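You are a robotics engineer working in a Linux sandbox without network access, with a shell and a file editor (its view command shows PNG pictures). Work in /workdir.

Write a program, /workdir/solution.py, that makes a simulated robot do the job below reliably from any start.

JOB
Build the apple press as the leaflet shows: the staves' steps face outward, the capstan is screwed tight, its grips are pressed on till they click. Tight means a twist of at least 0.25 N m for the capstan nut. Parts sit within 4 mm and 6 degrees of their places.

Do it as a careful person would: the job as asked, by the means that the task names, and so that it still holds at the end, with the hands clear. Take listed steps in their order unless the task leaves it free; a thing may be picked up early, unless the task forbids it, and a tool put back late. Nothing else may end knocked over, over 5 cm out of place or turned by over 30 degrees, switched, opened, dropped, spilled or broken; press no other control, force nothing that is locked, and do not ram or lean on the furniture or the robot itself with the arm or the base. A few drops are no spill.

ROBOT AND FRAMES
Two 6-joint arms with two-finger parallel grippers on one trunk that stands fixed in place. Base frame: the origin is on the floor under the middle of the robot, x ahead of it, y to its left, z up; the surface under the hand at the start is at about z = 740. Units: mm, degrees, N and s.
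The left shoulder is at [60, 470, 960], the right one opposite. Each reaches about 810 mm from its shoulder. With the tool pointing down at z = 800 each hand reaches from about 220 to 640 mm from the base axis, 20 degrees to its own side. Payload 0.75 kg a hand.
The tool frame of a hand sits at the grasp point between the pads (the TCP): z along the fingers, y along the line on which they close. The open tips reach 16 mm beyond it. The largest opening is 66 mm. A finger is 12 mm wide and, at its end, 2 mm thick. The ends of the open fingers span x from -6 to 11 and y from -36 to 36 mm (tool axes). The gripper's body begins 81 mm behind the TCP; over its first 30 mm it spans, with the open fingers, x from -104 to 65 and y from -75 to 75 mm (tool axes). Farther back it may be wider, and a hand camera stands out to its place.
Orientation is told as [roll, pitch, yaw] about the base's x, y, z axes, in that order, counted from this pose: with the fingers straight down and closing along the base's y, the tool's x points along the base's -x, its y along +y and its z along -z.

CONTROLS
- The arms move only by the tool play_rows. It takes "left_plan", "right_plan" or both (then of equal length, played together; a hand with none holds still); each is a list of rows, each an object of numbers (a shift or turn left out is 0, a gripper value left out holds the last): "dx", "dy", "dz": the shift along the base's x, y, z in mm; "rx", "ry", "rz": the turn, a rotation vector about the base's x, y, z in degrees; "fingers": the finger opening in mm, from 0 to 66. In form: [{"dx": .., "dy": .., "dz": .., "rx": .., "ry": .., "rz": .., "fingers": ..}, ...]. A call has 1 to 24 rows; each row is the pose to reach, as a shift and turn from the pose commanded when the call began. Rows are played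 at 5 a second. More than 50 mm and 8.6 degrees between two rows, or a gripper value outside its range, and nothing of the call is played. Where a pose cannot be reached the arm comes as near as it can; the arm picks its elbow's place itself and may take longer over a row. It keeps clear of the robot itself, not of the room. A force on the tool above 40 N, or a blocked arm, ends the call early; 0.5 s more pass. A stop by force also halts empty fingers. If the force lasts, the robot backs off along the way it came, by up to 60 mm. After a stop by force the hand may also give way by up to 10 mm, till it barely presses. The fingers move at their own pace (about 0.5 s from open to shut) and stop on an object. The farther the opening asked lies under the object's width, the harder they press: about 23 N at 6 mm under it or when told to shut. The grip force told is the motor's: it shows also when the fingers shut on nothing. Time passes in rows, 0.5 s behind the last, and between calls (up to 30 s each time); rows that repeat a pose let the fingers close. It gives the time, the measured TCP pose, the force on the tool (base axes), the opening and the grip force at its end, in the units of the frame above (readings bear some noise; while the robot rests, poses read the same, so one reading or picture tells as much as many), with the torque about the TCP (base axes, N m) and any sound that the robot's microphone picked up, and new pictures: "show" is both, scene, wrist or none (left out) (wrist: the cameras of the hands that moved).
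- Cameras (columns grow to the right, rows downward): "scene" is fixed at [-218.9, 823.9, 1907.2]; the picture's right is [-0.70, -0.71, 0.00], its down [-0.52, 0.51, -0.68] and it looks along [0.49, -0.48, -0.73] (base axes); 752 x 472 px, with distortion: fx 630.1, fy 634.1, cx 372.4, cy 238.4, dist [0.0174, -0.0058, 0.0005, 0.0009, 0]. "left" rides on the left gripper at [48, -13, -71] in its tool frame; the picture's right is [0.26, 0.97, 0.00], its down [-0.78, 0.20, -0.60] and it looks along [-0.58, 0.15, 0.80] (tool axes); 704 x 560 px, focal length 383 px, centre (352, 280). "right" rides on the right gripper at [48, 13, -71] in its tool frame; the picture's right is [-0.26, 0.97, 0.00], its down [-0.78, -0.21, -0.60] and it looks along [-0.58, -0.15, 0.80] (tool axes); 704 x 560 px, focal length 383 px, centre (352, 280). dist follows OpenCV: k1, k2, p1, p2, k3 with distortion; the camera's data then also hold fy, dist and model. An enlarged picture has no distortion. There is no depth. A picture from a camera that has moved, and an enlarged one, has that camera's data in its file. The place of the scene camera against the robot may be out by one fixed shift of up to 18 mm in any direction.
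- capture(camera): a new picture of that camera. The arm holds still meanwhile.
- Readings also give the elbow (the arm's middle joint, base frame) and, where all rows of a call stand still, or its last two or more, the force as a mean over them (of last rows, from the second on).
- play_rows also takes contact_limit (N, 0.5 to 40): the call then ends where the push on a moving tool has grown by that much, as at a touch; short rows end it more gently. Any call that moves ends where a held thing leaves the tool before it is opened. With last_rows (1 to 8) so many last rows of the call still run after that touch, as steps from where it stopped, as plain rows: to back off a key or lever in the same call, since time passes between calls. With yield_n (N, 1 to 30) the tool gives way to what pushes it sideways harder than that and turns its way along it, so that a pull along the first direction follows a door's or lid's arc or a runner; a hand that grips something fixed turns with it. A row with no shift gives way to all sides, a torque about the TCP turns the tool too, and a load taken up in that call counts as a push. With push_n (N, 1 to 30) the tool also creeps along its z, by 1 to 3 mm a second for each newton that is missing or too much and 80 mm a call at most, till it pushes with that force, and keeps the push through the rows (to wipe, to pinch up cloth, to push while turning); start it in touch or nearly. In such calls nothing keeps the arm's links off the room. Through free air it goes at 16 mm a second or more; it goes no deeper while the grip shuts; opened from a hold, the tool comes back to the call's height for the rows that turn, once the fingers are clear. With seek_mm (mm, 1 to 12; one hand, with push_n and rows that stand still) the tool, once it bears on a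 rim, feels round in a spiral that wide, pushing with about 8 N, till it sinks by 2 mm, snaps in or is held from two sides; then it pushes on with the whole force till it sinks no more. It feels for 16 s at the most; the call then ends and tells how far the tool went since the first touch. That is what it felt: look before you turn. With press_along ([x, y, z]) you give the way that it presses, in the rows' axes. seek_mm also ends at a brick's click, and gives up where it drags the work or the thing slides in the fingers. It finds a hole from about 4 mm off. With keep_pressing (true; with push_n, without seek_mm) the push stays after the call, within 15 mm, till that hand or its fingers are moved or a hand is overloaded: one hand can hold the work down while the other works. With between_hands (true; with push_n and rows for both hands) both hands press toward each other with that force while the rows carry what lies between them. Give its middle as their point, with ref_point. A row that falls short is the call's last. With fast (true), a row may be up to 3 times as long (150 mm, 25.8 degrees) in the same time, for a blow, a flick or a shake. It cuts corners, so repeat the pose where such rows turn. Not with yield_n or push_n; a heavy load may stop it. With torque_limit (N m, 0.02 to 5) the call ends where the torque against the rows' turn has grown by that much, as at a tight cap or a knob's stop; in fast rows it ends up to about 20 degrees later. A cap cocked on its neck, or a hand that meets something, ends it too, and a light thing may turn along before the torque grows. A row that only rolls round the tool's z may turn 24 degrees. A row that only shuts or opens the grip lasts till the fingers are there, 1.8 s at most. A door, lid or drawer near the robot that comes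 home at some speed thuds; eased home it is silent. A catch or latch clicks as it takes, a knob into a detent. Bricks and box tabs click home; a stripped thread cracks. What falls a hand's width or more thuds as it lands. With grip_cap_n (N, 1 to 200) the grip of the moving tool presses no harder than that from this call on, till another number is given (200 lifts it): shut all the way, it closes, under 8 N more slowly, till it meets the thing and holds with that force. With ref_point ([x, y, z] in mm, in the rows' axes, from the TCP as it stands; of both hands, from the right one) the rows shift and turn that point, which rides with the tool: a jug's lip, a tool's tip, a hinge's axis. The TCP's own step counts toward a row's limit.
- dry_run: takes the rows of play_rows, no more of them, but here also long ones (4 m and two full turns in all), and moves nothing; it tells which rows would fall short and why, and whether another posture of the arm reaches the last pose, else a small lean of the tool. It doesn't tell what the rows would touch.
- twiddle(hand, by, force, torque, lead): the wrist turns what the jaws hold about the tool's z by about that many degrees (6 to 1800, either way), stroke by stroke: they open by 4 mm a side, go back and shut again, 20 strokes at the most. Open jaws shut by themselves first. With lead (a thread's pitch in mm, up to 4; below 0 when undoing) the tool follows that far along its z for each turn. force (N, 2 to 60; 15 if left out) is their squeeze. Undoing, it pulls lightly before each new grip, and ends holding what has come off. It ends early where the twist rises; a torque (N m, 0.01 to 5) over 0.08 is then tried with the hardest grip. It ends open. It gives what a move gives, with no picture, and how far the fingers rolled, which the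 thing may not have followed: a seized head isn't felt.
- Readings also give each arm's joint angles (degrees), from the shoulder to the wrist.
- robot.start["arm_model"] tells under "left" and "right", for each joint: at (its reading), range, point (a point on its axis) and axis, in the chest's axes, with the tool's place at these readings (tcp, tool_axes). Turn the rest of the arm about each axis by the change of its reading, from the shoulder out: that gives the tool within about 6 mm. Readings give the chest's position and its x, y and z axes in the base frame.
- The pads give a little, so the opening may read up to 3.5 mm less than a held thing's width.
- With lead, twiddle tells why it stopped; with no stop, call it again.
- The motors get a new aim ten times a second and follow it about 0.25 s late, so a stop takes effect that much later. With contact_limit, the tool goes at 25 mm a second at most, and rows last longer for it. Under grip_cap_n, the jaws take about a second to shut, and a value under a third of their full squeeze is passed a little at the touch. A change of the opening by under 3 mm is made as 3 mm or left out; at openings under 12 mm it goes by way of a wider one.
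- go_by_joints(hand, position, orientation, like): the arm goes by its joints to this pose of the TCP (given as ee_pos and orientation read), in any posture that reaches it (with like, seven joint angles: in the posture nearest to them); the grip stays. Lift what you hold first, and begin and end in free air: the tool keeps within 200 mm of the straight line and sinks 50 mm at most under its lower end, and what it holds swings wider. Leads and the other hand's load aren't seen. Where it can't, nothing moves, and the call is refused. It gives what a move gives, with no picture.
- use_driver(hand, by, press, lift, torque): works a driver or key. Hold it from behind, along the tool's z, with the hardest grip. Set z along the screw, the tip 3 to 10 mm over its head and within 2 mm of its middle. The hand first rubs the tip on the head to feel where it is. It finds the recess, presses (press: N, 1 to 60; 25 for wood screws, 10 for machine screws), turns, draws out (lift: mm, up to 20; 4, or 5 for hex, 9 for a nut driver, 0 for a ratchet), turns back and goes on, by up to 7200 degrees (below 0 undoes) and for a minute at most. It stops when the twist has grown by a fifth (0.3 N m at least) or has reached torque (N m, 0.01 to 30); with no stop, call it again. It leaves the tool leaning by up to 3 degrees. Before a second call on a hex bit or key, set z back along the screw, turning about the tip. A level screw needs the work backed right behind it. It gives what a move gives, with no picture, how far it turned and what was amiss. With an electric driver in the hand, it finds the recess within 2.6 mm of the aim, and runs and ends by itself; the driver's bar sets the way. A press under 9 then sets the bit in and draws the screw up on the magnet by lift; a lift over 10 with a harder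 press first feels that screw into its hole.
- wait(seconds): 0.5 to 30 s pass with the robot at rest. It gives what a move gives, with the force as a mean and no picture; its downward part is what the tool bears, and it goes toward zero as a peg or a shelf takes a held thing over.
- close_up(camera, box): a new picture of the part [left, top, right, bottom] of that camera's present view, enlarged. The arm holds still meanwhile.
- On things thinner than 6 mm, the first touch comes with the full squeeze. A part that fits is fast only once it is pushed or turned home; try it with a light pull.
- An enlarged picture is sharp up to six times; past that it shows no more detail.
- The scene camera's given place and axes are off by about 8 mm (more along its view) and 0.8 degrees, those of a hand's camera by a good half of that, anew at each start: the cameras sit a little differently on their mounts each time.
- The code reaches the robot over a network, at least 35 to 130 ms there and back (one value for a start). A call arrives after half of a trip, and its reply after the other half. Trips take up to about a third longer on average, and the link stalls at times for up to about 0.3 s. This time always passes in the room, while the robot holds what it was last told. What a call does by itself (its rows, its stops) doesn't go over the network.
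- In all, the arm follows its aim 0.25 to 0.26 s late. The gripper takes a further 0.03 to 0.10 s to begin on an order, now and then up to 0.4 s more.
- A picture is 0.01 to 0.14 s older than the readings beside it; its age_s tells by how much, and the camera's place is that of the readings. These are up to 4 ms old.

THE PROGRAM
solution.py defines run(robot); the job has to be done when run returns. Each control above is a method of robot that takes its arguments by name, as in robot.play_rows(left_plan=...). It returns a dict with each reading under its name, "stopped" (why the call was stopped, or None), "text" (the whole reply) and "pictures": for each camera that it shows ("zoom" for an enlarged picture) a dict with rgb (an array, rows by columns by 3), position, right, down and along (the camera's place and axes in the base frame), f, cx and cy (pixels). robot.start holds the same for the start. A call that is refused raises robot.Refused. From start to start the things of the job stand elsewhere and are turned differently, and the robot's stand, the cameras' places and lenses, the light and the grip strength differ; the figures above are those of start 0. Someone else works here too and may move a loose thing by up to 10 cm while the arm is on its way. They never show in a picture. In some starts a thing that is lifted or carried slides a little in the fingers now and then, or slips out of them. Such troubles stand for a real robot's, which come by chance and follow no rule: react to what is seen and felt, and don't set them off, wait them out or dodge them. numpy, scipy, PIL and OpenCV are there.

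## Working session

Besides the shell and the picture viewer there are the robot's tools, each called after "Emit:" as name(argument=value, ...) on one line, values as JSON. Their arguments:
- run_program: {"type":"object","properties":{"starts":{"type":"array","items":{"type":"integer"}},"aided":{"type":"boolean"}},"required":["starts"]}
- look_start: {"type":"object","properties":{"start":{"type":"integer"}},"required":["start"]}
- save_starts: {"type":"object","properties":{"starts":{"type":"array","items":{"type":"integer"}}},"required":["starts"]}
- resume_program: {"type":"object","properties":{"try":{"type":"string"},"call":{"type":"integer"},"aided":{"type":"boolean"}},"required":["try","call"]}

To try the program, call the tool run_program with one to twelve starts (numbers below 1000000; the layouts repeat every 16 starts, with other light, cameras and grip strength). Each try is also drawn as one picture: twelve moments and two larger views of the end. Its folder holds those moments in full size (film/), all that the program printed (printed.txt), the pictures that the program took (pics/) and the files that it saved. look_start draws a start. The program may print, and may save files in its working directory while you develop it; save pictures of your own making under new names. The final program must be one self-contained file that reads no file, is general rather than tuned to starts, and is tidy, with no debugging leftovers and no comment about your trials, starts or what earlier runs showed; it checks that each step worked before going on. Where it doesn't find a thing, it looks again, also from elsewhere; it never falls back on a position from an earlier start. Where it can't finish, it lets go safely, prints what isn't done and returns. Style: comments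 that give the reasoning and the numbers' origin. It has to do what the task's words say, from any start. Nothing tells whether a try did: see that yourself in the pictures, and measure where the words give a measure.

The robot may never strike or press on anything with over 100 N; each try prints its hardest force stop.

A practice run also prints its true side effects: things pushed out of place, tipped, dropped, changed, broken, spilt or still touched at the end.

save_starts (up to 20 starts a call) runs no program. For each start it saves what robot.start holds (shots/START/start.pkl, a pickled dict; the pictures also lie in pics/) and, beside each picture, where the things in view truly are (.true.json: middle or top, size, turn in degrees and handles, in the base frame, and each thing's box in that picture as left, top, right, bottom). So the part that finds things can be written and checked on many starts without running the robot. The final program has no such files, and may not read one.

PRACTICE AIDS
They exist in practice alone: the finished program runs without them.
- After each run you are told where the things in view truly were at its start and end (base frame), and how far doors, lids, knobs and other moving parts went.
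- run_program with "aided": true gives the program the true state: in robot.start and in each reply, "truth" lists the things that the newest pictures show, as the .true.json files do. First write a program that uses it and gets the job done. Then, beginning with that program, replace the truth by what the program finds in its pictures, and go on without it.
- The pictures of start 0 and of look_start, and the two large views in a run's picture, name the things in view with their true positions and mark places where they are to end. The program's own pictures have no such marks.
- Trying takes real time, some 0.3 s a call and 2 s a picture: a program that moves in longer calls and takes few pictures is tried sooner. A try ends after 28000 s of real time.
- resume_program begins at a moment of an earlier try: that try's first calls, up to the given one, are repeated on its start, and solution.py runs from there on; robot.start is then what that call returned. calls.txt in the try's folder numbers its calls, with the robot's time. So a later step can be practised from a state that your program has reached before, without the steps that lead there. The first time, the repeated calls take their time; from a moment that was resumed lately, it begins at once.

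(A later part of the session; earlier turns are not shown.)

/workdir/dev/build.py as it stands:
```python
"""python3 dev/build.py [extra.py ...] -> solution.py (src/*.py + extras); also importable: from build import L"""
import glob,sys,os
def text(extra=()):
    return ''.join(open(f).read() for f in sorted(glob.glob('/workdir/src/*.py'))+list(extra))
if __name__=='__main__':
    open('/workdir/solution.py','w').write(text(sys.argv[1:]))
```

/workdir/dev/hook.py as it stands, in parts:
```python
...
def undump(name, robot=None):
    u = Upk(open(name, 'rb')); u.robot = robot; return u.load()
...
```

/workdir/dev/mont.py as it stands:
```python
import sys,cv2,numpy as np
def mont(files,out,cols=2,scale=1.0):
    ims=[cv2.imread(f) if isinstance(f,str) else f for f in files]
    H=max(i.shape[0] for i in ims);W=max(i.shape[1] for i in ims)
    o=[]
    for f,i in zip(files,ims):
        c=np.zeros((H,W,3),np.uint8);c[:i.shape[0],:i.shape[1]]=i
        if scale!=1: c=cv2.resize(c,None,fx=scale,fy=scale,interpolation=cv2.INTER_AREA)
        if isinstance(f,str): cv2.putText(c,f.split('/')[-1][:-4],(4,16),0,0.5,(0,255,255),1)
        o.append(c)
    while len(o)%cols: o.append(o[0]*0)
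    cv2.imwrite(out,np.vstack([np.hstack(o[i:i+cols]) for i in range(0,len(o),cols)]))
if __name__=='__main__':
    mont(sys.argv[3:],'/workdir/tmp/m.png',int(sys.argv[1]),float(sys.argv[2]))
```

```bash
cd /workdir; awk '/^== #4[0-9][0-9]/{p=1} p' runs/045_start91/printed.txt | grep -v '^ *$' | grep -vE '^ +(push|settle) |^checkpoint' | sed -n '1,400p' | cut -c1-170 | awk '/screw|nut|grip|stopped|Stopped|#|plan/' | head -90; sed -n '466,472p;684,688p' runs/045_start91/calls.txt | cut -c1-300
```

```text
== #423 t=1079 cpu=81 put the hoop on the staves (7)
  #423 plan basket hoop left final 2.3 w 4 at [687. 353. 738.] lean 20/20
    #433 taken gap 3.5
    #443 down [-0.4  1.1  7.2] gap 3.5
== #446 t=1125 cpu=83 put the capstan nut on the spindle (6)
  #446 plan capstan nut right final 2.5 w 30 at [555. -94. 739.] lean 50/50
     fit measure capstan nut 0.79/229 [ 1.   0.2 -0.5] [-0.1 -0.2 -0.1]
     fit approach capstan nut 0.83/204 [ 0.4 -0.2 -0.3] [ 0.  -0.1  0.1]
     fit check_hold capstan nut 0.85/192 [ 0.6  0.5 -0.3] [ 0.1 -0.1  0.1]
    #459 taken gap 29.4
     fit check_hold capstan nut 0.87/189 [-0.1 -0.1 -0. ] [0. 0. 0.]
  #469 play_rows stopped in row 8 (right hand): the force on the tool passed its limit at 40 N (the readings are from after the stop); the commanded pose is now the measu
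Trying to put the capstan nut on the spindle: the right arm was stopped: stopped in row 8 (right hand): the force on the tool passed its limit at 40 N (the readings are f
     fit check_hold capstan nut 0.84/195 [ 0.5 -0.3 -0.3] [-0.3 -0.8 -0.2]
== #479 t=1206 cpu=86 put the capstan nut on the spindle (6)
  #479 plan capstan nut left final 1.3 w 30 at [329. -66. 739.] lean 30/30
     fit measure capstan nut 0.08/219 [-14.2  -3.3  -1.2] [ 0.1 -0.1 -9.8]
     fit measure capstan nut 0.00/200 [0. 0. 0.] [ 0. -0. -0.]
     fit measure capstan nut 0.79/320 [-2.9  1.4 -0. ] [-0.1 -0.1 -2.2]
     fit measure capstan nut 0.31/234 [ 3.3  4.1 -0.5] [-0.   0.1 -3.4]
     fit measure capstan nut 0.35/259 [-0.1 -5.9  0.8] [-0.1  0.  -4.4]
     fit measure capstan nut 0.36/241 [  5.  -10.9   1.7] [-0.  -0.   1.8]
     fit measure capstan nut 0.31/276 [-3.9  8.9 -1.1] [-0.1 -0.  -1.4]
     fit measure capstan nut 0.25/237 [9.3 2.4 0.2] [-0.  0. -3.]
     fit measure capstan nut 0.32/200 [ 5.1 -2.8  0.2] [-0.   0.  -4.5]
     fit measure capstan nut 0.34/191 [ 5.2  6.8 -0.2] [ -0.    0.  -17.5]
     fit measure capstan nut 0.31/336 [-7.3  7.9 -1.6] [-0.2 -0.1 -2.2]
    observe changed [('capstan grip', [462.0, -335.0, 751.0]), ('capstan grip', [571.0, -239.0, 751.0]), ('capstan nut', [300.0, -120.0, 739.0])] missing {}
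Trying to put the capstan nut on the spindle: things round the capstan nut aren't where they were.
== #487 t=1232 cpu=89 put the capstan nut on the spindle (6)
  #487 plan capstan nut left final 1.1 w 30 at [ 300. -120.  739.] lean 30/30
     fit measure capstan nut 0.76/214 [-0.2  0.7  0.9] [ 0.1  0.1 -0.1]
     fit approach capstan nut 0.81/218 [ 0.3  0.  -0.1] [-0.  0. -0.]
     fit check_hold capstan nut 0.78/223 [-0.2  0.3 -0.3] [-0.3  0.   0.2]
    #499 taken gap 29.4
     fit check_hold capstan nut 0.77/227 [-0.1  0.2  0.1] [ 0.2  0.  -0. ]
    #509 down [ 0.5  0.9 -0.3] gap 29.2
     fit refit capstan nut 0.80/220 [ 0.2 -0.6  0.4] [0.  0.5 1.5]
== #512 t=1283 cpu=92 screw the capstan nut tight (5)
     fit refit capstan nut 0.79/138 [0.6 0.  0.1] [0.6 0.1 0.2]
     fit refit capstan nut 0.76/138 [ 0.6  0.1 -0. ] [ 0.7  0.1 -0.5]
     fit refit capstan nut 0.75/127 [0.7 0.3 0.1] [0.6 0.1 0.7]
     fit refit capstan nut 0.76/127 [0.6 0.1 0.1] [ 0.7  0.1 -0.3]
     fit refit capstan nut 0.78/137 [ 0.7  0.1 -0.2] [0.7 0.2 0. ]
     fit refit capstan nut 0.79/132 [0.8 0.2 0.6] [ 0.7  0.2 -0.2]
     fit refit capstan nut 0.78/139 [ 0.6  0.1 -0.5] [0.7 0.1 0.7]
     fit refit capstan nut 0.77/125 [ 0.6  0.2 -0.2] [ 0.7  0.  -0.4]
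     fit refit capstan nut 0.79/139 [0.6 0.1 0. ] [0.7 0.1 0.8]
     fit refit capstan nut 0.77/129 [0.7 0.1 0.2] [0.6 0.2 1.7]
     fit refit capstan nut 0.79/137 [ 0.6  0.  -0.2] [0.6 0.2 0.6]
    #614 wind False
     fit refit capstan nut 0.77/133 [ 0.5  0.1 -0. ] [0.5 0.1 2. ]
    #646 wind True
     fit refit capstan nut 0.81/138 [0.6 0.1 0.2] [ 0.5  0.4 -2.9]
== #649 t=1610 cpu=97 put a grip on the capstan (4)
  #649 plan capstan grip right final 1.5 w 25 at [ 462. -335.  751.] lean 20/68
     fit measure capstan grip 0.80/112 [ 0.8 -0.3 -1. ] [ 0.   0.  -0.4]
     fit measure capstan grip 0.44/113 [-0.1  0.1 -0.7] [-0. -0. -0.]
     fit approach capstan grip 0.78/111 [-0.2 -0.1  0.1] [-0. -0.  0.]
     fit check_hold capstan grip 0.84/100 [-0.2  0.7  1.6] [-0.2 -0.2 -0. ]
    #661 taken gap 23.5
     fit check_hold capstan grip 0.85/99 [-0.6 -0.  -0. ] [-0.1  0.9 -0.1]
     fit refit capstan nut 0.81/49 [-0.5  1.4 -1. ] [ 0.1 -0.1  0.3]
    #668 down [-0.4  0.1  2.2] gap 23.5
     fit refit capstan grip 0.93/67 [ 0.3 -0.2  1.9] [-0.1 -0.2 -0. ]
== #671 t=1663 cpu=99 press the grip on till it clicks (4)
  #686 play_rows stopped in row 3 (left hand): the force on the tool passed its limit at 40 N (the readings are from after the stop); the commanded pose is now the measur
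     fit refit capstan nut 0.82/217 [0.1 0.  0. ] [ 0.2 -0.2 -0.4]
     fit refit capstan grip 0.88/137 [ 1.1 -1.3 -0.4] [0.4 0.7 0. ]
Trying to press the grip on till it clicks: the grip doesn't click.
== #692 t=1712 cpu=100 press the grip on till it clicks (4)
  #700 play_rows None ['heard: snap']
== #701 t=1734 cpu=100 put a grip on the capstan (3)
  #701 plan capstan grip right final 2.2 w 25 at [ 571. -239.  751.] lean 0/88
     fit measure capstan grip 0.89/174 [-1.1 -1.3 -0.6] [-0.2 -0.  -0.2]
     fit measure capstan grip 0.50/126 [-1.  -5.6 -0.6] [0. 0. 2.]
     fit approach capstan grip 0.87/182 [0.1 0.2 0.4] [-0. -0. -0.]
     fit check_hold capstan grip 0.85/188 [-1.2 -0.5  2.8] [-0.1  0.1 -1.5]
    #715 taken gap 23.8
     fit check_hold capstan grip 0.86/186 [-0.2 -0.2 -0.1] [-0.1 -0.1  0. ]
     fit refit capstan nut 0.42/85 [ 0.9 -1.3  5. ] [0.5 0.5 0.4]
     fit check_hold capstan grip 0.85/186 [ 0.  0. -0.] [ 0.  -0.1  0. ]
     fit refit capstan nut 0.47/94 [-0.   1.4  1.1] [-0.   0.2 -0. ]
    #729 down [-0.4  0.6  0. ] gap 23.8
     fit refit capstan grip 0.99/49 [-0.1  1.3 -0.1] [-0.2  0.1 -0. ]
== #732 t=1809 cpu=105 press the grip on till it clicks (3)
  #744 play_rows None ['heard: snap']
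== #745 t=1847 cpu=105 try the nut with the grips on (2)
    #768 wind True
== #770 t=1895 cpu=105 centre the basket (1)
466 1176.4 s play_rows
467 1178.1 s play_rows
468 1179.8 s play_rows
469 1181.9 s play_rows
470 1182.8 s go_by_joints
471 1184.0 s play_rows
472 1186.6 s play_rows
684 1700.5 s play_rows
685 1702.3 s play_rows
686 1703.3 s play_rows
687 1704.1 s go_by_joints
688 1706.3 s play_rows
```

```bash
cd /workdir; cat dev/hook.py | head -60; cat > /tmp/e.py <<'E'
from lib import *
log=undump('/workdir/runs/045_start91/log.pkl')
for e in log:
    if 456<=e['n']<=472:
        r=e['r']; print(e['n'],e.get('name'),{k:(np.round(v,1).tolist() if k!='text' else None) for k,v in r.items() if k.startswith('right') and k[6:] in('ee_pos','contact_force','joint angles','finger_gap')}, len(e.get('a',{}).get('right_plan',[])) if isinstance(e.get('a'),dict) else list(e))
E
dev/x /tmp/e.py
```

```text
# ======== development harness (not part of the final program)
import pickle, time, traceback, os, io
np.set_printoptions(precision=2, suppress=True, linewidth=200)
LOG = []
KINDS = {kind.name: kind for kind in (STRAINER, BOARD, SPACER, COLLAR, STAVE, HOOP, NUT, GRIP, FULL_RACK)}
U6 = np.array([1, 1, 1, DEG, DEG, DEG])
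class Spy:
    def __init__(s, robot, n=0):
        s._r = robot; s.n = n; s.start = robot.start; s.Refused = robot.Refused; s.truth = {}; s.last = None; s.time = 0
    def __getattr__(s, name):
        f = getattr(s._r, name)
        def call(**kw):
            r = f(**kw); s.n += 1; s.last = r; s.time = r.get('time', s.time)
            LOG.append(dict(n=s.n, name=name, kw=kw, r={k: v for k, v in r.items() if k != 'pictures'}))
            odd = [l for l in r.get('text', '').split('\n') if 'short' in l or 'sound' in l or 'heard' in l]
            if r.get('stopped') or odd: print('  #%d' % s.n, name, r.get('stopped'), odd)
            return r
        return call
class Pk(pickle.Pickler):
    def persistent_id(s, o):
        if isinstance(o, Spy): return ('robot',)
        if isinstance(o, type) and globals().get(o.__name__) is o: return ('g', o.__name__)
        if type(o).__name__ == 'Kind': return ('kind', o.name)
        if isinstance(o, (Relief, Body)): return ('none',)
        if isinstance(o, Picture): return ('pic', dict(rgb=cv2.imencode('.png', o.image.rgb)[1].tobytes(), f=o.focal, cx=o.centre[0] + .5, cy=o.centre[1] + .5), o.frame)
        if isinstance(o, np.ndarray) and o.dtype == np.uint8 and o.ndim == 3: return ('im', cv2.imencode('.png', o)[1].tobytes())
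class Upk(pickle.Unpickler):
    robot = None
    def persistent_load(s, p):
        dec = lambda b: cv2.imdecode(np.frombuffer(b, np.uint8), 1)
        if p[0] == 'robot': return s.robot
        if p[0] == 'g': return globals()[p[1]]
        if p[0] == 'kind': return KINDS[p[1]]
        if p[0] == 'im': return dec(p[1])
        if p[0] == 'pic': return Picture({**p[1], 'rgb': dec(p[1]['rgb'])}, p[2])
def dump(name, x):
    with open(name, 'wb') as f: Pk(f).dump(x)
def undump(name, robot=None):
    u = Upk(open(name, 'rb')); u.robot = robot; return u.load()
def checkpoint(c, tag=''):
    dump('ck_%04d.pkl' % c.robot.n, c); print('checkpoint', c.robot.n, tag)
def upgrade(c):
    c.last_seen = {k: v if v.ndim == 2 else shift(*(v - k.shape.middle)) for k, v in c.last_seen.items()}
    if not hasattr(c, 'easel'): c.easel = easel(c.blocks.faces[:, 0, 0] + 2.5, c.blocks.faces[:, 0, 1] + 2.5, c.table)
def restore(robot, path):
    robot.n = int(path.split('_')[-1][:-4]) if robot else 0; c = undump(path, robot); c.bodies = {h: Body(a) for h, a in c.arms.items()}
    upgrade(c); c.remap()
    return c
def truth(c, name=None):
    for t in c.robot.last.get('truth', []):
        if name is None or t['name'] == name: print('   TRUE', t['name'], t['centre'], t['yaw'], t['tilt'])
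def zoomview(c, arm, target, dist, el, bearing, half):
    q = vantage_points(arm, target, dist, el, 20000); eye = (arm.geometry.tool(q) @ c.calibration.mount(arm.hand))[:, :3, 3] - target
    q = q[np.argsort(abs(wrap(np.arctan2(eye[:, 1], eye[:, 0]) - bearing * DEG)))]
    q = c.free_postures(arm, q, 200); c.go(arm, q[0], OPEN); p = c.shoot(arm)
    uv = p.project(target[None])[0]; h = half * p.focal / norm(p.frame[:3, 3] - target)
    bx = [max(uv[0] - h * 1.257, 0), max(uv[1] - h, 0), min(uv[0] + h * 1.257, 704), min(uv[1] + h, 560)]
    d = c.robot.close_up(camera=arm.hand, box=[int(v) for v in bx])['pictures']['zoom']; c.shots.append((arm.hand, d, arm.gap))
456 play_rows {'right_ee_pos': [546.2, -89.4, 759.2], 'right_contact_force': [1.0, 0.1, -2.3], 'right_finger_gap': 41.6, 'right_joint angles': [48.5, 54.7, 0.0, 75.1, -70.3, 36.5, 108.8]} ['n', 'name', 'kw', 'r']
457 play_rows {'right_ee_pos': [546.3, -89.4, 759.4], 'right_contact_force': [0.5, 0.2, 0.4], 'right_finger_gap': 29.4, 'right_joint angles': [48.5, 54.6, 0.0, 75.1, -70.2, 36.5, 108.7]} ['n', 'name', 'kw', 'r']
458 play_rows {'right_ee_pos': [544.6, -90.5, 789.7], 'right_contact_force': [3.6, 3.5, -5.1], 'right_finger_gap': 29.4, 'right_joint angles': [48.5, 50.5, 0.0, 76.6, -66.3, 37.6, 104.1]} ['n', 'name', 'kw', 'r']
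459 capture {} ['n', 'name', 'kw', 'r']
460 play_rows {'right_ee_pos': [579.4, -29.5, 885.2], 'right_contact_force': [0.9, 2.2, -7.9], 'right_finger_gap': 29.4, 'right_joint angles': [43.7, 47.1, 0.0, 61.2, -23.6, 30.3, 29.0]} ['n', 'name', 'kw', 'r']
461 play_rows {'right_ee_pos': [489.1, 90.2, 956.0], 'right_contact_force': [-10.1, -11.4, -2.8], 'right_finger_gap': 29.4, 'right_joint angles': [47.9, 47.0, 0.0, 50.8, 29.2, 36.2, -35.4]} ['n', 'name', 'kw', 'r']
462 play_rows {'right_ee_pos': [485.5, 90.9, 952.7], 'right_contact_force': [11.8, 13.7, -0.3], 'right_finger_gap': 29.4, 'right_joint angles': [48.0, 47.1, 0.0, 51.3, 30.0, 36.3, -36.6]} ['n', 'name', 'kw', 'r']
463 capture {} ['n', 'name', 'kw', 'r']
464 play_rows {'right_ee_pos': [487.1, 89.1, 943.4], 'right_contact_force': [0.6, 0.8, -3.4], 'right_finger_gap': 29.4, 'right_joint angles': [47.9, 47.1, 0.0, 53.3, 31.5, 33.9, -38.2]} ['n', 'name', 'kw', 'r']
465 play_rows {'right_ee_pos': [486.8, 89.7, 944.3], 'right_contact_force': [9.0, 9.0, -1.6], 'right_finger_gap': 29.4, 'right_joint angles': [47.9, 47.0, 0.0, 53.3, 32.0, 34.0, -38.8]} ['n', 'name', 'kw', 'r']
466 play_rows {'right_ee_pos': [486.5, 89.8, 947.0], 'right_contact_force': [8.9, 9.8, -1.6], 'right_finger_gap': 29.4, 'right_joint angles': [47.9, 47.0, 0.0, 52.9, 31.6, 34.4, -38.3]} ['n', 'name', 'kw', 'r']
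467 play_rows {'right_ee_pos': [486.3, 88.5, 943.8], 'right_contact_force': [-8.5, -7.7, -5.7], 'right_finger_gap': 29.4, 'right_joint angles': [47.9, 46.9, 0.0, 53.4, 31.4, 34.3, -38.2]} ['n', 'name', 'kw', 'r']
468 play_rows {'right_ee_pos': [487.5, 90.4, 948.3], 'right_contact_force': [9.5, 10.4, -0.3], 'right_finger_gap': 29.4, 'right_joint angles': [47.9, 46.9, 0.0, 52.9, 31.9, 34.0, -38.5]} ['n', 'name', 'kw', 'r']
469 play_rows {'right_ee_pos': [485.7, 91.7, 938.0], 'right_contact_force': [4.2, 4.3, -0.4], 'right_finger_gap': 29.4, 'right_joint angles': [48.0, 47.5, 0.0, 53.9, 33.3, 32.8, -40.3]} ['n', 'name', 'kw', 'r']
470 go_by_joints {'right_ee_pos': [485.6, 91.6, 937.9], 'right_contact_force': [-6.2, -5.8, -2.8], 'right_finger_gap': 29.4, 'right_joint angles': [48.0, 47.4, 0.0, 54.0, 33.3, 32.8, -40.4]} ['n', 'name', 'kw', 'r']
471 play_rows {'right_ee_pos': [485.7, 91.6, 938.1], 'right_contact_force': [-6.7, -5.2, -3.9], 'right_finger_gap': 29.4, 'right_joint angles': [48.0, 47.5, 0.0, 53.9, 33.3, 32.8, -40.4]} ['n', 'name', 'kw', 'r']
472 play_rows {'right_ee_pos': [485.9, 91.4, 964.4], 'right_contact_force': [-1.9, -1.3, -6.3], 'right_finger_gap': 29.4, 'right_joint angles': [47.9, 46.7, 0.0, 50.0, 29.6, 37.6, -36.3]} ['n', 'name', 'kw', 'r']
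```

```bash
cd /workdir; ls runs/045_start85 | grep -v ck_; ls runs/045_start85/film; ls runs/045_start85/pics | tail -5; cat > /tmp/e.py <<'E'
import cv2,glob,numpy as np
ims=[]
for s in (85,86,88,89,90,91,93):
    f=sorted(glob.glob(f'/workdir/runs/045_start{s}/pics/*.png'))[-1]
    im=cv2.imread(f); im=cv2.resize(im,(469,373)); cv2.putText(im,str(s),(5,20),0,.7,(0,255,255),2); ims.append(im)
ims.append(ims[0]*0)
cv2.imwrite('/workdir/tmp/m.png',np.vstack([np.hstack(ims[:4]),np.hstack(ims[4:])]))
E
dev/x /tmp/e.py
```

```text
calls.txt
film
film.png
log.pkl
pics
printed.txt
solution.py
00_0s.png
01_56s.png
02_98s.png
03_169s.png
04_295s.png
05_408s.png
06_640s.png
07_840s.png
08_1038s.png
09_1282s.png
10_1500s.png
11_1775s.png
746_left.png
752_left.json
752_left.png
774_left.json
774_left.png
```

View /workdir/tmp/m.png

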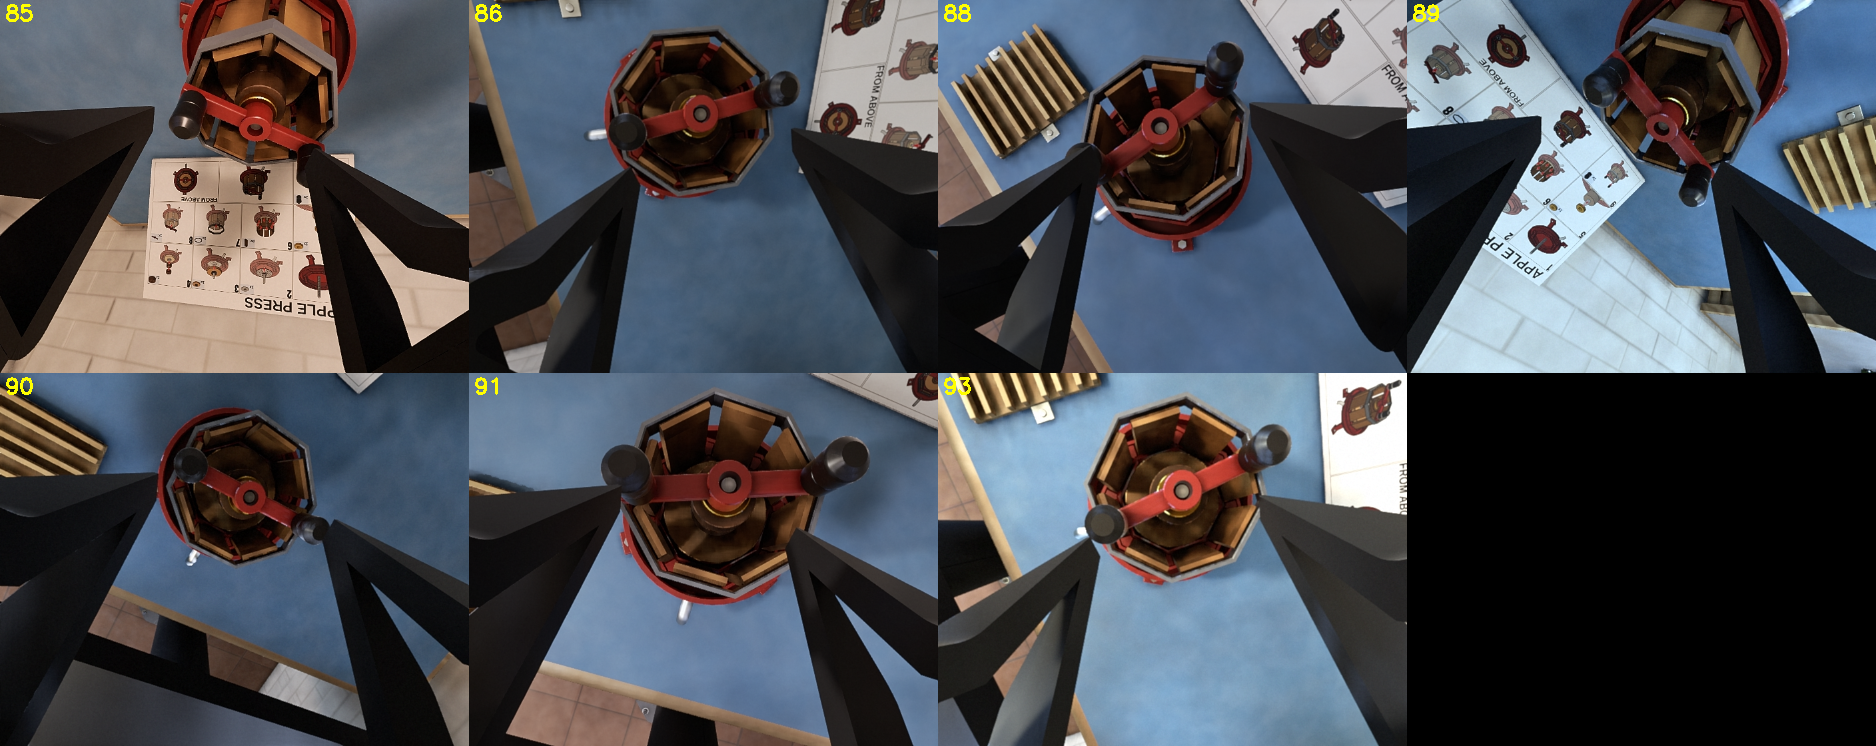

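```bash
cd /workdir; ls runs/045_start95 | grep ck_ | tr '\n' ' '; grep -n -A12 '#42[0-9] \|#43[0-2] ' runs/045_start95/printed.txt | cut -c1-200 | head -30; echo "RESUME='/workdir/runs/045_start95/ck_0432.pkl'" > dev/r.py; python3 dev/build.py dev/hook.py dev/trace.py dev/r.py
```

```text
ck_0066.pkl ck_0098.pkl ck_0124.pkl ck_0151.pkl ck_0178.pkl ck_0207.pkl ck_0230.pkl ck_0252.pkl ck_0274.pkl ck_0283.pkl ck_0317.pkl ck_0340.pkl ck_0366.pkl ck_0392.pkl ck_0421.pkl ck_0432.pkl ck_0514.pkl ck_0572.pkl ck_0641.pkl ck_0708.pkl ck_0761.pkl ck_0829.pkl ck_0901.pkl ck_0974.pkl ck_1024.pkl ck_1088.pkl ck_1138.pkl ck_1202.pkl ck_1264.pkl 217:== #421 t=1060 cpu=81 put the hoop on the staves (7)
218:  #421 plan basket hoop left final 2.0 w 4 at [649. 462. 737.] lean 0/0
219-     fit measure basket hoop 0.75/390 [ 1.2 -0.5 -1.3] [-0.6  0.3 -0.1]
220-     fit approach basket hoop 0.71/214 [-0.   0.6  0.1] [-0.2 -0.  -0.1]
221-     fit check_hold basket hoop 0.78/78 [-0.1  1.4 -2.8] [-0.7  1.8  0. ]
222:    #431 taken gap 3.4
223:  #432 play_rows stopped in row 23 (left hand): the held thing left the tool; the commanded pose is now the measured one []
224-Trying to put the hoop on the staves: the left arm was stopped: stopped in row 23 (left hand): the held thing left the tool; the commanded pose is now the measured one.
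225-checkpoint 432 trouble
226-== #434 t=1090 cpu=83 put the hoop on the staves (7)
227-  #434 SEARCH basket hoop (110, 220) [585. 135. 961.]
228-  #463 SEARCHED False False False cpu 108
229-  #463 SEARCH basket hoop (110, 300, 1000) [585. 135. 961.]
230-  #514 SEARCHED False False False cpu 143
231-Trying to put the hoop on the staves: the basket hoop isn't to be found.
232-checkpoint 514 trouble
233-== #514 t=1374 cpu=143 put the hoop on the staves (7)
234-  #514 SEARCH basket hoop (110, 300, 1000) [0. 0. 0.]
235-     plaus 0.33  0.39/544 3 [583. 117. 958.] [ 0.23 -0.94  0.23]
```

Emit:
resume_program(try="045_start95", call=432)

```text
start 95: the program ran to its end; ended at 2002 s after 384 calls; force stops 1, the hardest at 40 N; side effects: none; picture: runs/046_start95/film.png
truly, at the start (base frame, mm): strainer plate middle [387.0, 144.0, 747.0], turned -79.0 degrees; pressing board middle [396.0, -118.0, 754.0], turned -69.0 degrees; spacer block middle [543.0, -65.0, 753.0], turned -133.0 degrees; spacer block middle [434.0, -360.0, 753.0], turned -155.0 degrees; thrust collar middle [644.0, -51.0, 744.0], turned 81.0 degrees; stave middle [346.0, 390.0, 798.0], turned -90.0 degrees; stave middle [346.0, 310.0, 798.0], turned -90.0 degrees; stave middle [392.0, 390.0, 798.0], turned -90.0 degrees; stave middle [392.0, 310.0, 798.0], turned -90.0 degrees; stave middle [438.0, 390.0, 798.0], turned -90.0 degrees; stave middle [438.0, 310.0, 798.0], turned -90.0 degrees; stave middle [484.0, 390.0, 798.0], turned -90.0 degrees; stave middle [484.0, 310.0, 798.0], turned -90.0 degrees; basket hoop middle [660.0, 455.0, 748.0], turned 94.0 degrees; capstan nut middle [584.0, -325.0, 757.0], turned 117.0 degrees; capstan grip middle [441.0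, -236.0, 753.0], turned 122.0 degrees
truly, at the end (base frame, mm): strainer plate middle [534.0, 100.0, 799.0], turned -93.0 degrees; pressing board middle [535.0, 100.0, 820.0], turned 22.0 degrees; spacer block middle [535.0, 99.0, 873.0], turned -172.0 degrees; spacer block middle [535.0, 99.0, 847.0], turned 129.0 degrees; thrust collar middle [535.0, 99.0, 890.0], turned 81.0 degrees; stave middle [488.0, 53.0, 844.0], turned -45.0 degrees; stave middle [581.0, 53.0, 844.0], turned 45.0 degrees; stave middle [601.0, 100.0, 845.0], turned 90.0 degrees; stave middle [535.0, 33.0, 844.0], turned 0.0 degrees; stave middle [469.0, 100.0, 845.0], turned -89.0 degrees; stave middle [535.0, 166.0, 844.0], turned -180.0 degrees; stave middle [581.0, 145.0, 845.0], turned 135.0 degrees; stave middle [488.0, 146.0, 844.0], turned -135.0 degrees; basket hoop middle [534.0, 100.0, 889.0], turned -179.0 degrees; capstan nut middle [535.0, 100.0, 912.0], turned -9.0 degrees; capstan grip middle [476.0, 109.0, 934.0], turned 58.0 degrees
 [0. 0. 0.] [-14.0, 7.1, -3.6] [593.5 112.6 928.9] {'snap'}
    #810 wind True
checkpoint 812 
== #812 t=1991 cpu=33 centre the basket (1)
     fit sight_base base 0.52/118 [-0.2  0.3 -0.1] [-0. -0. -0.]
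     fit refit basket hoop 0.70/388 [-0.4  0.3 -0.5] [-0.4  0.2  0.1]
     refit True [-0.4  0.3 88.5] yaw -134.9 [0.2 0.4]
checkpoint 814 
The press is built.
                                                                                                                                                                                                                                                                                                                                                                                                                                                                                                                                                                                                                                                                                                                                                                                                                                                                                                                                                                                                                                                                                                                                                                                                                                                                                                                                                                                                                                                                                                                                                                                                                                                                                                                                                                                                                                                                                                                                                                                                                                                                                                                                                                                    
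END left 0 calls 816 cpu 33 MB 535
```

```bash
cd /workdir; dev/sm 046_start95; cat src/75_planning.py
```

```text
#### 046_start95
== #432 t=0 cpu=2 put the hoop on the staves (7)
Trying to put the hoop on the staves: the basket hoop isn't to be found.
checkpoint 432 trouble
== #434 t=1090 cpu=2 put the hoop on the staves (7)
  #434 SEARCH basket hoop (110, 220) [585. 135. 961.]
     plaus 0.56  0.58/1527 3 [702. 171. 740.] [-0.04  0.    1.  ]
     plaus 0.57  0.59/1527 3 [702. 171. 740.] [-0.04  0.    1.  ]
     plaus 0.49  0.51/2425 5 [702. 172. 741.] [0.04 0.   1.  ]
     plaus 0.51  0.52/2460 5 [702. 174. 743.] [ 0.05 -0.    1.  ]
     plaus 0.50  0.52/2436 5 [702. 172. 741.] [ 0.04 -0.    1.  ]
  #468 SEARCHED True [701.7 174.4 743.3] [ 0.05 -0.    1.  ] cpu 13
== #496 t=1265 cpu=15 put the capstan nut on the spindle (6)
  #511 play_rows stopped in row 23 (right hand): the held thing left the tool; the commanded pose is now the measured one ['heard: thud']
Trying to put the capstan nut on the spindle: the right arm was stopped: stopped in row 23 (right hand): the held thing left the tool; the commanded pose is now the measu
checkpoint 511 trouble
== #513 t=1313 cpu=18 put the capstan nut on the spindle (6)
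  #513 SEARCH capstan nut (110, 220) [504. -41. 989.]
     plaus 0.79  0.73/1013 3 [492. -44. 739.] [-0. -0.  1.]
  #524 SEARCHED True [492.  -43.7 738.8] [-0. -0.  1.] cpu 22
== #548 t=1394 cpu=24 screw the capstan nut tight (5)
    #626 wind False
    #650 wind False
    #674 wind False
    #696 wind False
  #715 play_rows stopped in row 4 (left hand): the force on the tool passed its limit at 40 N (the readings are from after the stop); the commanded pose is now the measur
    #715 wind True
== #719 t=1762 cpu=28 put a grip on the capstan (4)
    observe changed [('capstan grip', [589.0, -182.0, 751.0]), ('capstan grip', [454.0, -272.0, 751.0])] missing {}
Trying to put a grip on the capstan: things round the capstan grip aren't where they were.
checkpoint 726 trouble
== #753 t=1841 cpu=31 press the grip on till it clicks (4)
  #766 play_rows None ['heard: snap']
== #794 t=1939 cpu=32 press the grip on till it clicks (3)
  #803 play_rows None ['heard: snap']
== #804 t=1972 cpu=32 try the nut with the grips on (2)
    #810 wind True
== #812 t=1991 cpu=33 centre the basket (1)
The press is built.
END left 0 calls 816 cpu 33 MB 535


# ---------------------------------------------------------------- choosing grasps

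HOPELESS = 14.0  # the cost of a push after which there still is no grasp; an easy grasp costs 1, an awkward one 5


class Grasp:
    """A plan to move a part: who takes it, how, and to which pose it is brought."""

    def __init__(self, cost, arm, part, in_hand, width, goal):
        self.cost, self.arm, self.part, self.in_hand, self.width, self.goal = cost, arm, part, in_hand, width, goal
        self.final = True  # else the goal is a spot on the table, for a fresh grasp

    @property
    def tool(self):
        return self.part.frame @ inverse(self.in_hand)


class Shove:
    """A plan to push a part: who does it, from which pose of the tool, and by which shift; with a grasp, that pose is the held thing's."""

    def __init__(self, cost, arm, part, start, travel, grasp=None):
        self.cost, self.arm, self.part, self.start, self.travel, self.grasp = cost, arm, part, start, travel, grasp


def taking_gap(width):
    return np.minimum(width + 12, OPEN)


def leaving_gap(width):
    return np.minimum(width + 8, OPEN)


def raised(tools, height):
    """Tool poses moved up as steeply as they can be without a finger sweeping through what lies between the two."""
    line = tools[..., :3, 1]
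    return pose(position=height * unit(UP - line * line[..., 2:])) @ tools


def shut_hands():
    """Tool poses that have the fingers' ends at the origin, at every bearing and lean."""
    return (turn(2, np.arange(ROUND) * 2 * np.pi / ROUND)[:, None] @ TOOL_DOWN @ turn(1, LEANS)).reshape(-1, 4, 4) @ shift(*-TIP)


class Planner(Cell):
    """Last approaches are vertical wherever they can be, so that the height map need only be asked at their lowest pose."""

    setbacks = 0

    def pose_costs(self, arm, tools, gaps, rise, space, slants=(0, 0.2), heights=(0,)):
        """How awkward it is to come down on each tool pose from a height; infinite if it can't be done.

        Slants bound how far the fingers' closing line may be off level, as sines; room is checked at the given heights.
        """
        costs = np.full(tools.shape[:-2], np.inf)
        slant = abs(tools[..., 2, 1])
        index = np.flatnonzero((slant >= slants[0]) & (slant < slants[1]) & (tools[..., 2, 2] < 0.3))
        tools = tools.reshape(-1, 4, 4)[index]
        low, high = arm.geometry.joints(tools), arm.geometry.joints(raised(tools, rise))
        total = np.where(arm.allows(low) & arm.allows(high) & (arm.distance(low, high) < 150 + 3 * rise),
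                         np.maximum(arm.strain(low), arm.strain(high)) + 0.5 * (1 + tools[:, 2, 2]), np.inf)
        fingers, rest = np.full((2, len(index)), Relief.FAR)
        for height, gap in product(heights, gaps):
            left = (total < np.inf) & (fingers > 0.5) & (rest > 2)
            if left.any():
                room = self.bodies[arm.hand].room(space, arm.geometry.joints(raised(tools[left], height)),
                                                  np.broadcast_to(gap, costs.shape).ravel()[index[left]])
                fingers[left], rest[left] = np.minimum([fingers[left], rest[left]], room)
        costs.flat[index] = np.where((fingers > 0.5) & (rest > 2), total + 3 * np.exp(-fingers / 2.5) + 4 * np.exp(-rest / 5), np.inf)
        return costs

    def sunk(self, part):
        """How far a part seems sunk into the table. It was measured low, then, and the table round it would be too."""
        return max(self.table - place(part.frame, part.kind.points)[:, 2].min(), 0)

    def on_press(self, part):
        return norm((part.middle - self.base[:3, 3])[:2]) < 100 and part.middle[2] > self.base[2, 3] - 10

    def take_costs(self, arm, part, relief, slanted=False):
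        """Per like pose of the part and per grasp."""
        grasps, widths, extra = part.kind.grasps
        tools, gaps = shift(z=self.sunk(part)) @ part.frame @ part.kind.likes[:, None] @ grasps, [taking_gap(widths)]
        costs = self.pose_costs(arm, tools, gaps, 50, relief)
        if slanted:
            around = Around(self.relief_of(self.things([part])), part)
            costs = np.minimum(costs, 0.5 + 2 * abs(tools[..., 2, 1])
                               + self.pose_costs(arm, tools, gaps, 50, around, (0.05, 0.8), (0, 12, 25, 40)))
        return costs + extra

    def leave_costs(self, arm, kind, goals, rise, relief):
        """Per goal and per grasp."""
        grasps, widths, _ = kind.grasps
        return self.pose_costs(arm, goals[:, None] @ grasps, [leaving_gap(widths), widths], rise, relief)

    def best_grasp(self, arm, part, take, goals, leave):
        """After setbacks chance has a say, so that a failed grasp isn't tried over and over."""
        total = take.min(0) + leave.min(0) + RANDOM.uniform(-0.3, 0.3, take.shape[1]) * self.setbacks
        grasp, kind = total.argmin(), part.kind
        like = kind.likes[take[:, grasp].argmin()]
        return Grasp(total[grasp], arm, part, inverse(like @ kind.grasps[0][grasp]), kind.grasps[1][grasp],
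                     goals[leave[:, grasp].argmin()] @ inverse(like))

    def plan(self, parts, goals, rise):
        """The best way to bring one of these parts to one of the goals, or else to a spot from which it gets there, or else a push.

        A part that has tumbled, or fallen on the press, goes first: it may be in the way of the others, or they may shut it in.
        """
        kind, arms = parts[0].kind, list(self.arms.values())
        leaves = {arm: self.leave_costs(arm, kind, goals, rise, self.relief) for arm in arms}
        urgent = [[part] for part in parts if self.on_press(part) or angle_between(part.frame[2, :3], kind.rests[0, 2, :3]) > 3 * DEG]
        for choice in urgent + [parts]:
            takes = {(arm, part): self.take_costs(arm, part, self.relief, not kind.is_level(part.frame)) for arm in arms for part in choice}
            plan = cheapest(self.best_grasp(arm, part, take, goals, leaves[arm]) for (arm, part), take in takes.items())
            if plan is None or plan.cost > 4.5:
                plan = cheapest([plan, self.plan_relay(takes, leaves)])
            if plan:
                return plan
            if (plan := cheapest(map(self.plan_shove, choice))) and (choice is parts or plan.cost < HOPELESS):
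                return plan
        raise Trouble(f"no hand can get at the {kind.name}")

    def plan_relay(self, takes, leaves):
        """A move to a spot on the table, chosen for the cheapest chain of further grasps that ends at the goal."""
        if min(take.min() for take in takes.values()) == np.inf:
            takes = {key: self.take_costs(*key, self.relief, True) for key in takes}
        first, part = min(takes, key=lambda key: takes[key].min())
        kind, arms = part.kind, list(leaves)
        spots = self.free_spots(kind, first, min(arms, key=lambda arm: leaves[arm].min()))
        if not len(spots) or takes[first, part].min() == np.inf:
            return None
        goals = (spots[:, None] @ kind.likes).reshape(-1, 4, 4)
        there = {arm: self.leave_costs(arm, kind, goals, 50, self.relief) for arm in arms}
        per_spot = np.hstack([there[arm].reshape(len(spots), kind.sides, -1).min(1) for arm in arms])
        # Each further grasp is a further risk, the more so near the table's edge. A move that leads nowhere is still better than none.
        risk = 2 + 2 * np.exp((self.area[0][0] - spots[:, 0, 3]) / 50)
        onward = np.minimum((per_spot + np.hstack([leaves[arm].min(0) for arm in arms])).min(1), 30) + risk
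        hops = np.array([(per_spot + costs).min(1) for costs in per_spot]) + risk[:, None]
        for _ in range(2):
            onward = np.minimum(onward, (hops + onward).min(1))
        plan = cheapest(self.best_grasp(arm, part, takes[arm, part], goals, there[arm] + onward.repeat(kind.sides)[:, None])
                        for arm in arms)
        if plan:
            plan.final = False
        return plan

    def free_spots(self, kind, *arms):
        """Poses in easy reach of these arms in which a part can be laid down, in each of its ways and at a few yaws."""
        low, high = self.area
        radius = norm(place(kind.rests, kind.points)[..., :2]).max()
        spots = level_grid(low + radius + 15, high, self.table, 15).reshape(-1, 3)
        if kind is HOOP:  # too wide for the table between the press and the rack, but the emptied rack bears it
            spots = np.r_[spots, place(self.rack, level_grid([-20, -20], [21, 21], RACK_TOP, 20).reshape(-1, 3))]
        ring = np.linspace(0, radius + 5, 5)[:, None, None] * turn(2, np.arange(16) * np.pi / 8)[:, :3, 0]
        spots = spots[(self.relief.height(spots[:, None] + ring.reshape(-1, 3), 9) <= spots[:, 2:] + 0.5).all(1)]
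        reach = np.max([abs(norm((spots - arm.geometry.shoulder)[:, :2]) - 420) for arm in arms], 0)
        rests = [rest for rest in kind.rests for _ in range(1 if kind.sides == ROUND and rest[2, 2] > 0.9 else 3)]
        return np.array([shift(*spot) @ turn(2, RANDOM.uniform(0, 2 * np.pi)) @ rest
                         for spot in distinct(spots[np.argsort(reach)], 50, 6 if kind is STAVE else 12) for rest in rests]).reshape(-1, 4, 4)

    def easiest(self, arm, goals, rise):
        """Of several goals, the one best reached with the part as it now sits in the fingers; None if none is in reach."""
        tools = shift(z=3) @ goals @ inverse(arm.held.frame)
        costs = (self.pose_costs(arm, tools, [arm.gap, leaving_gap(arm.gap)], rise, self.relief)
                 + arm.distance(arm.geometry.joints(tools), arm.joints) / 300)
        return goals[costs.argmin()] if costs.min(initial=np.inf) < np.inf else None

    def pushes(self, part, others):
        """Straight pushes along which a part is free to slide among the others, the best first.

        Each is its cost, a frame at the part's back with x along the push, and its length. A push that ends
        out of any grasp's reach is worth the more, the nearer it comes to the shoulder on its side of the press,
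        and isn't made if it leads away from there and out of easy reach.
        """
        points, (low, high), result = place(shift(z=self.sunk(part)) @ part.frame, part.kind.points), self.area, []
        shoulder = self.arms["left" if part.middle[1] > self.base[1, 3] else "right"].geometry.shoulder
        low, high = np.minimum(low + 25, points.min(0)[:2]), np.maximum(high, points.max(0)[:2])
        for bearing, length in product(np.arange(16) * np.pi / 8, (35, 70, 110)):
            frame = shift(*part.middle[:2], points[:, 2].min()) @ turn(2, bearing)
            swept = points + np.linspace(0, length, 12)[1:, None, None] * frame[:3, 0]
            # What lies under the bowl's rim already may slide on under it.
            free = swept[..., 2] + 2 > np.where(points[:, 2] + 2 > others.height(points, 3), others.height(swept, 3), 0)
            if free.all() and (swept[..., :2] > low).all() and (swept[..., :2] < high).all():
                moved, local = Part(part.kind, shift(*length * frame[:3, 0]) @ part.frame), place(inverse(frame), points)
                before, after = norm(part.middle - shoulder), norm(moved.middle - shoulder)
                cost = min(*(self.take_costs(arm, moved, others).min() for arm in self.arms.values()),
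                           HOPELESS + (after - before) / 25 if after < max(before, 620) else np.inf)
                # The farther behind its middle a part is pushed, the sooner it turns aside; a round one rolls across its axis.
                back = local[abs(local[:, 1]) < 22, 0].min()
                cost += length / 70 - back / 20 + 12 * (part.kind.sides == ROUND) * (frame[:3, 0] @ part.frame[:3, 2]) ** 2
                result.append((cost + RANDOM.uniform(0, 0.5), frame @ shift(back), length))
        return sorted(result, key=lambda push: push[0])

    def plan_shove(self, part):
        """The best push for a part that no grasp can get at; None if there is none.

        It is made with a shut hand or better with a stave, which is wider, reaches farther and keeps the hand high.
        """
        others, best = self.relief_of(self.things([part])), None
        staves = [other for other in self.loose if other.kind is STAVE and other is not part and other.frame[2, 2] > 0.99]
        takes = {(arm, stave): self.take_costs(arm, stave, self.relief) for arm in self.arms.values() for stave in staves}
        for (cost, frame, length), arm, back in product(self.pushes(part, others), self.arms.values(), (14, 26)):
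            if best and best.cost < cost + 3:
                break
            # The pusher comes down behind the part, farther if it has to lean over it, and runs a little over the table.
            start, travel = frame @ shift(-back, 0, 4), shift(*(length + back - 6) * frame[:3, 0])
            tools = start @ shift(z=3) @ shut_hands()
            costs = self.pose_costs(arm, tools, [0], 40, self.relief) + self.pose_costs(arm, travel @ tools, [0], 40, others)
            best = cheapest([best, Shove(cost + back / 20 + costs.min() + 4, arm, part, tools[costs.argmin()], travel)])
            goals = (start @ shift(y=np.array([-12, 0, 12]))[:, None] @ turn(2, np.array([0, np.pi]))).reshape(-1, 4, 4)
            goals = goals[np.minimum(self.relief.clearance(place(goals, STAVE.points)),
                                     others.clearance(place(travel @ goals, STAVE.points))).min(1) > 2]
            if staves and len(goals):
                leave = self.leave_costs(arm, STAVE, goals, 50, self.relief) + self.leave_costs(arm, STAVE, travel @ goals, 50, others)
                for stave in staves:
                    grasp = self.best_grasp(arm, stave, takes[arm, stave], goals, leave)
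                    best = cheapest([best, Shove(cost + back / 20 + grasp.cost, arm, part, grasp.goal, travel, grasp)])
        return best


def cheapest(plans):
    return min((plan for plan in plans if plan and plan.cost < np.inf), key=lambda plan: plan.cost, default=None)
```

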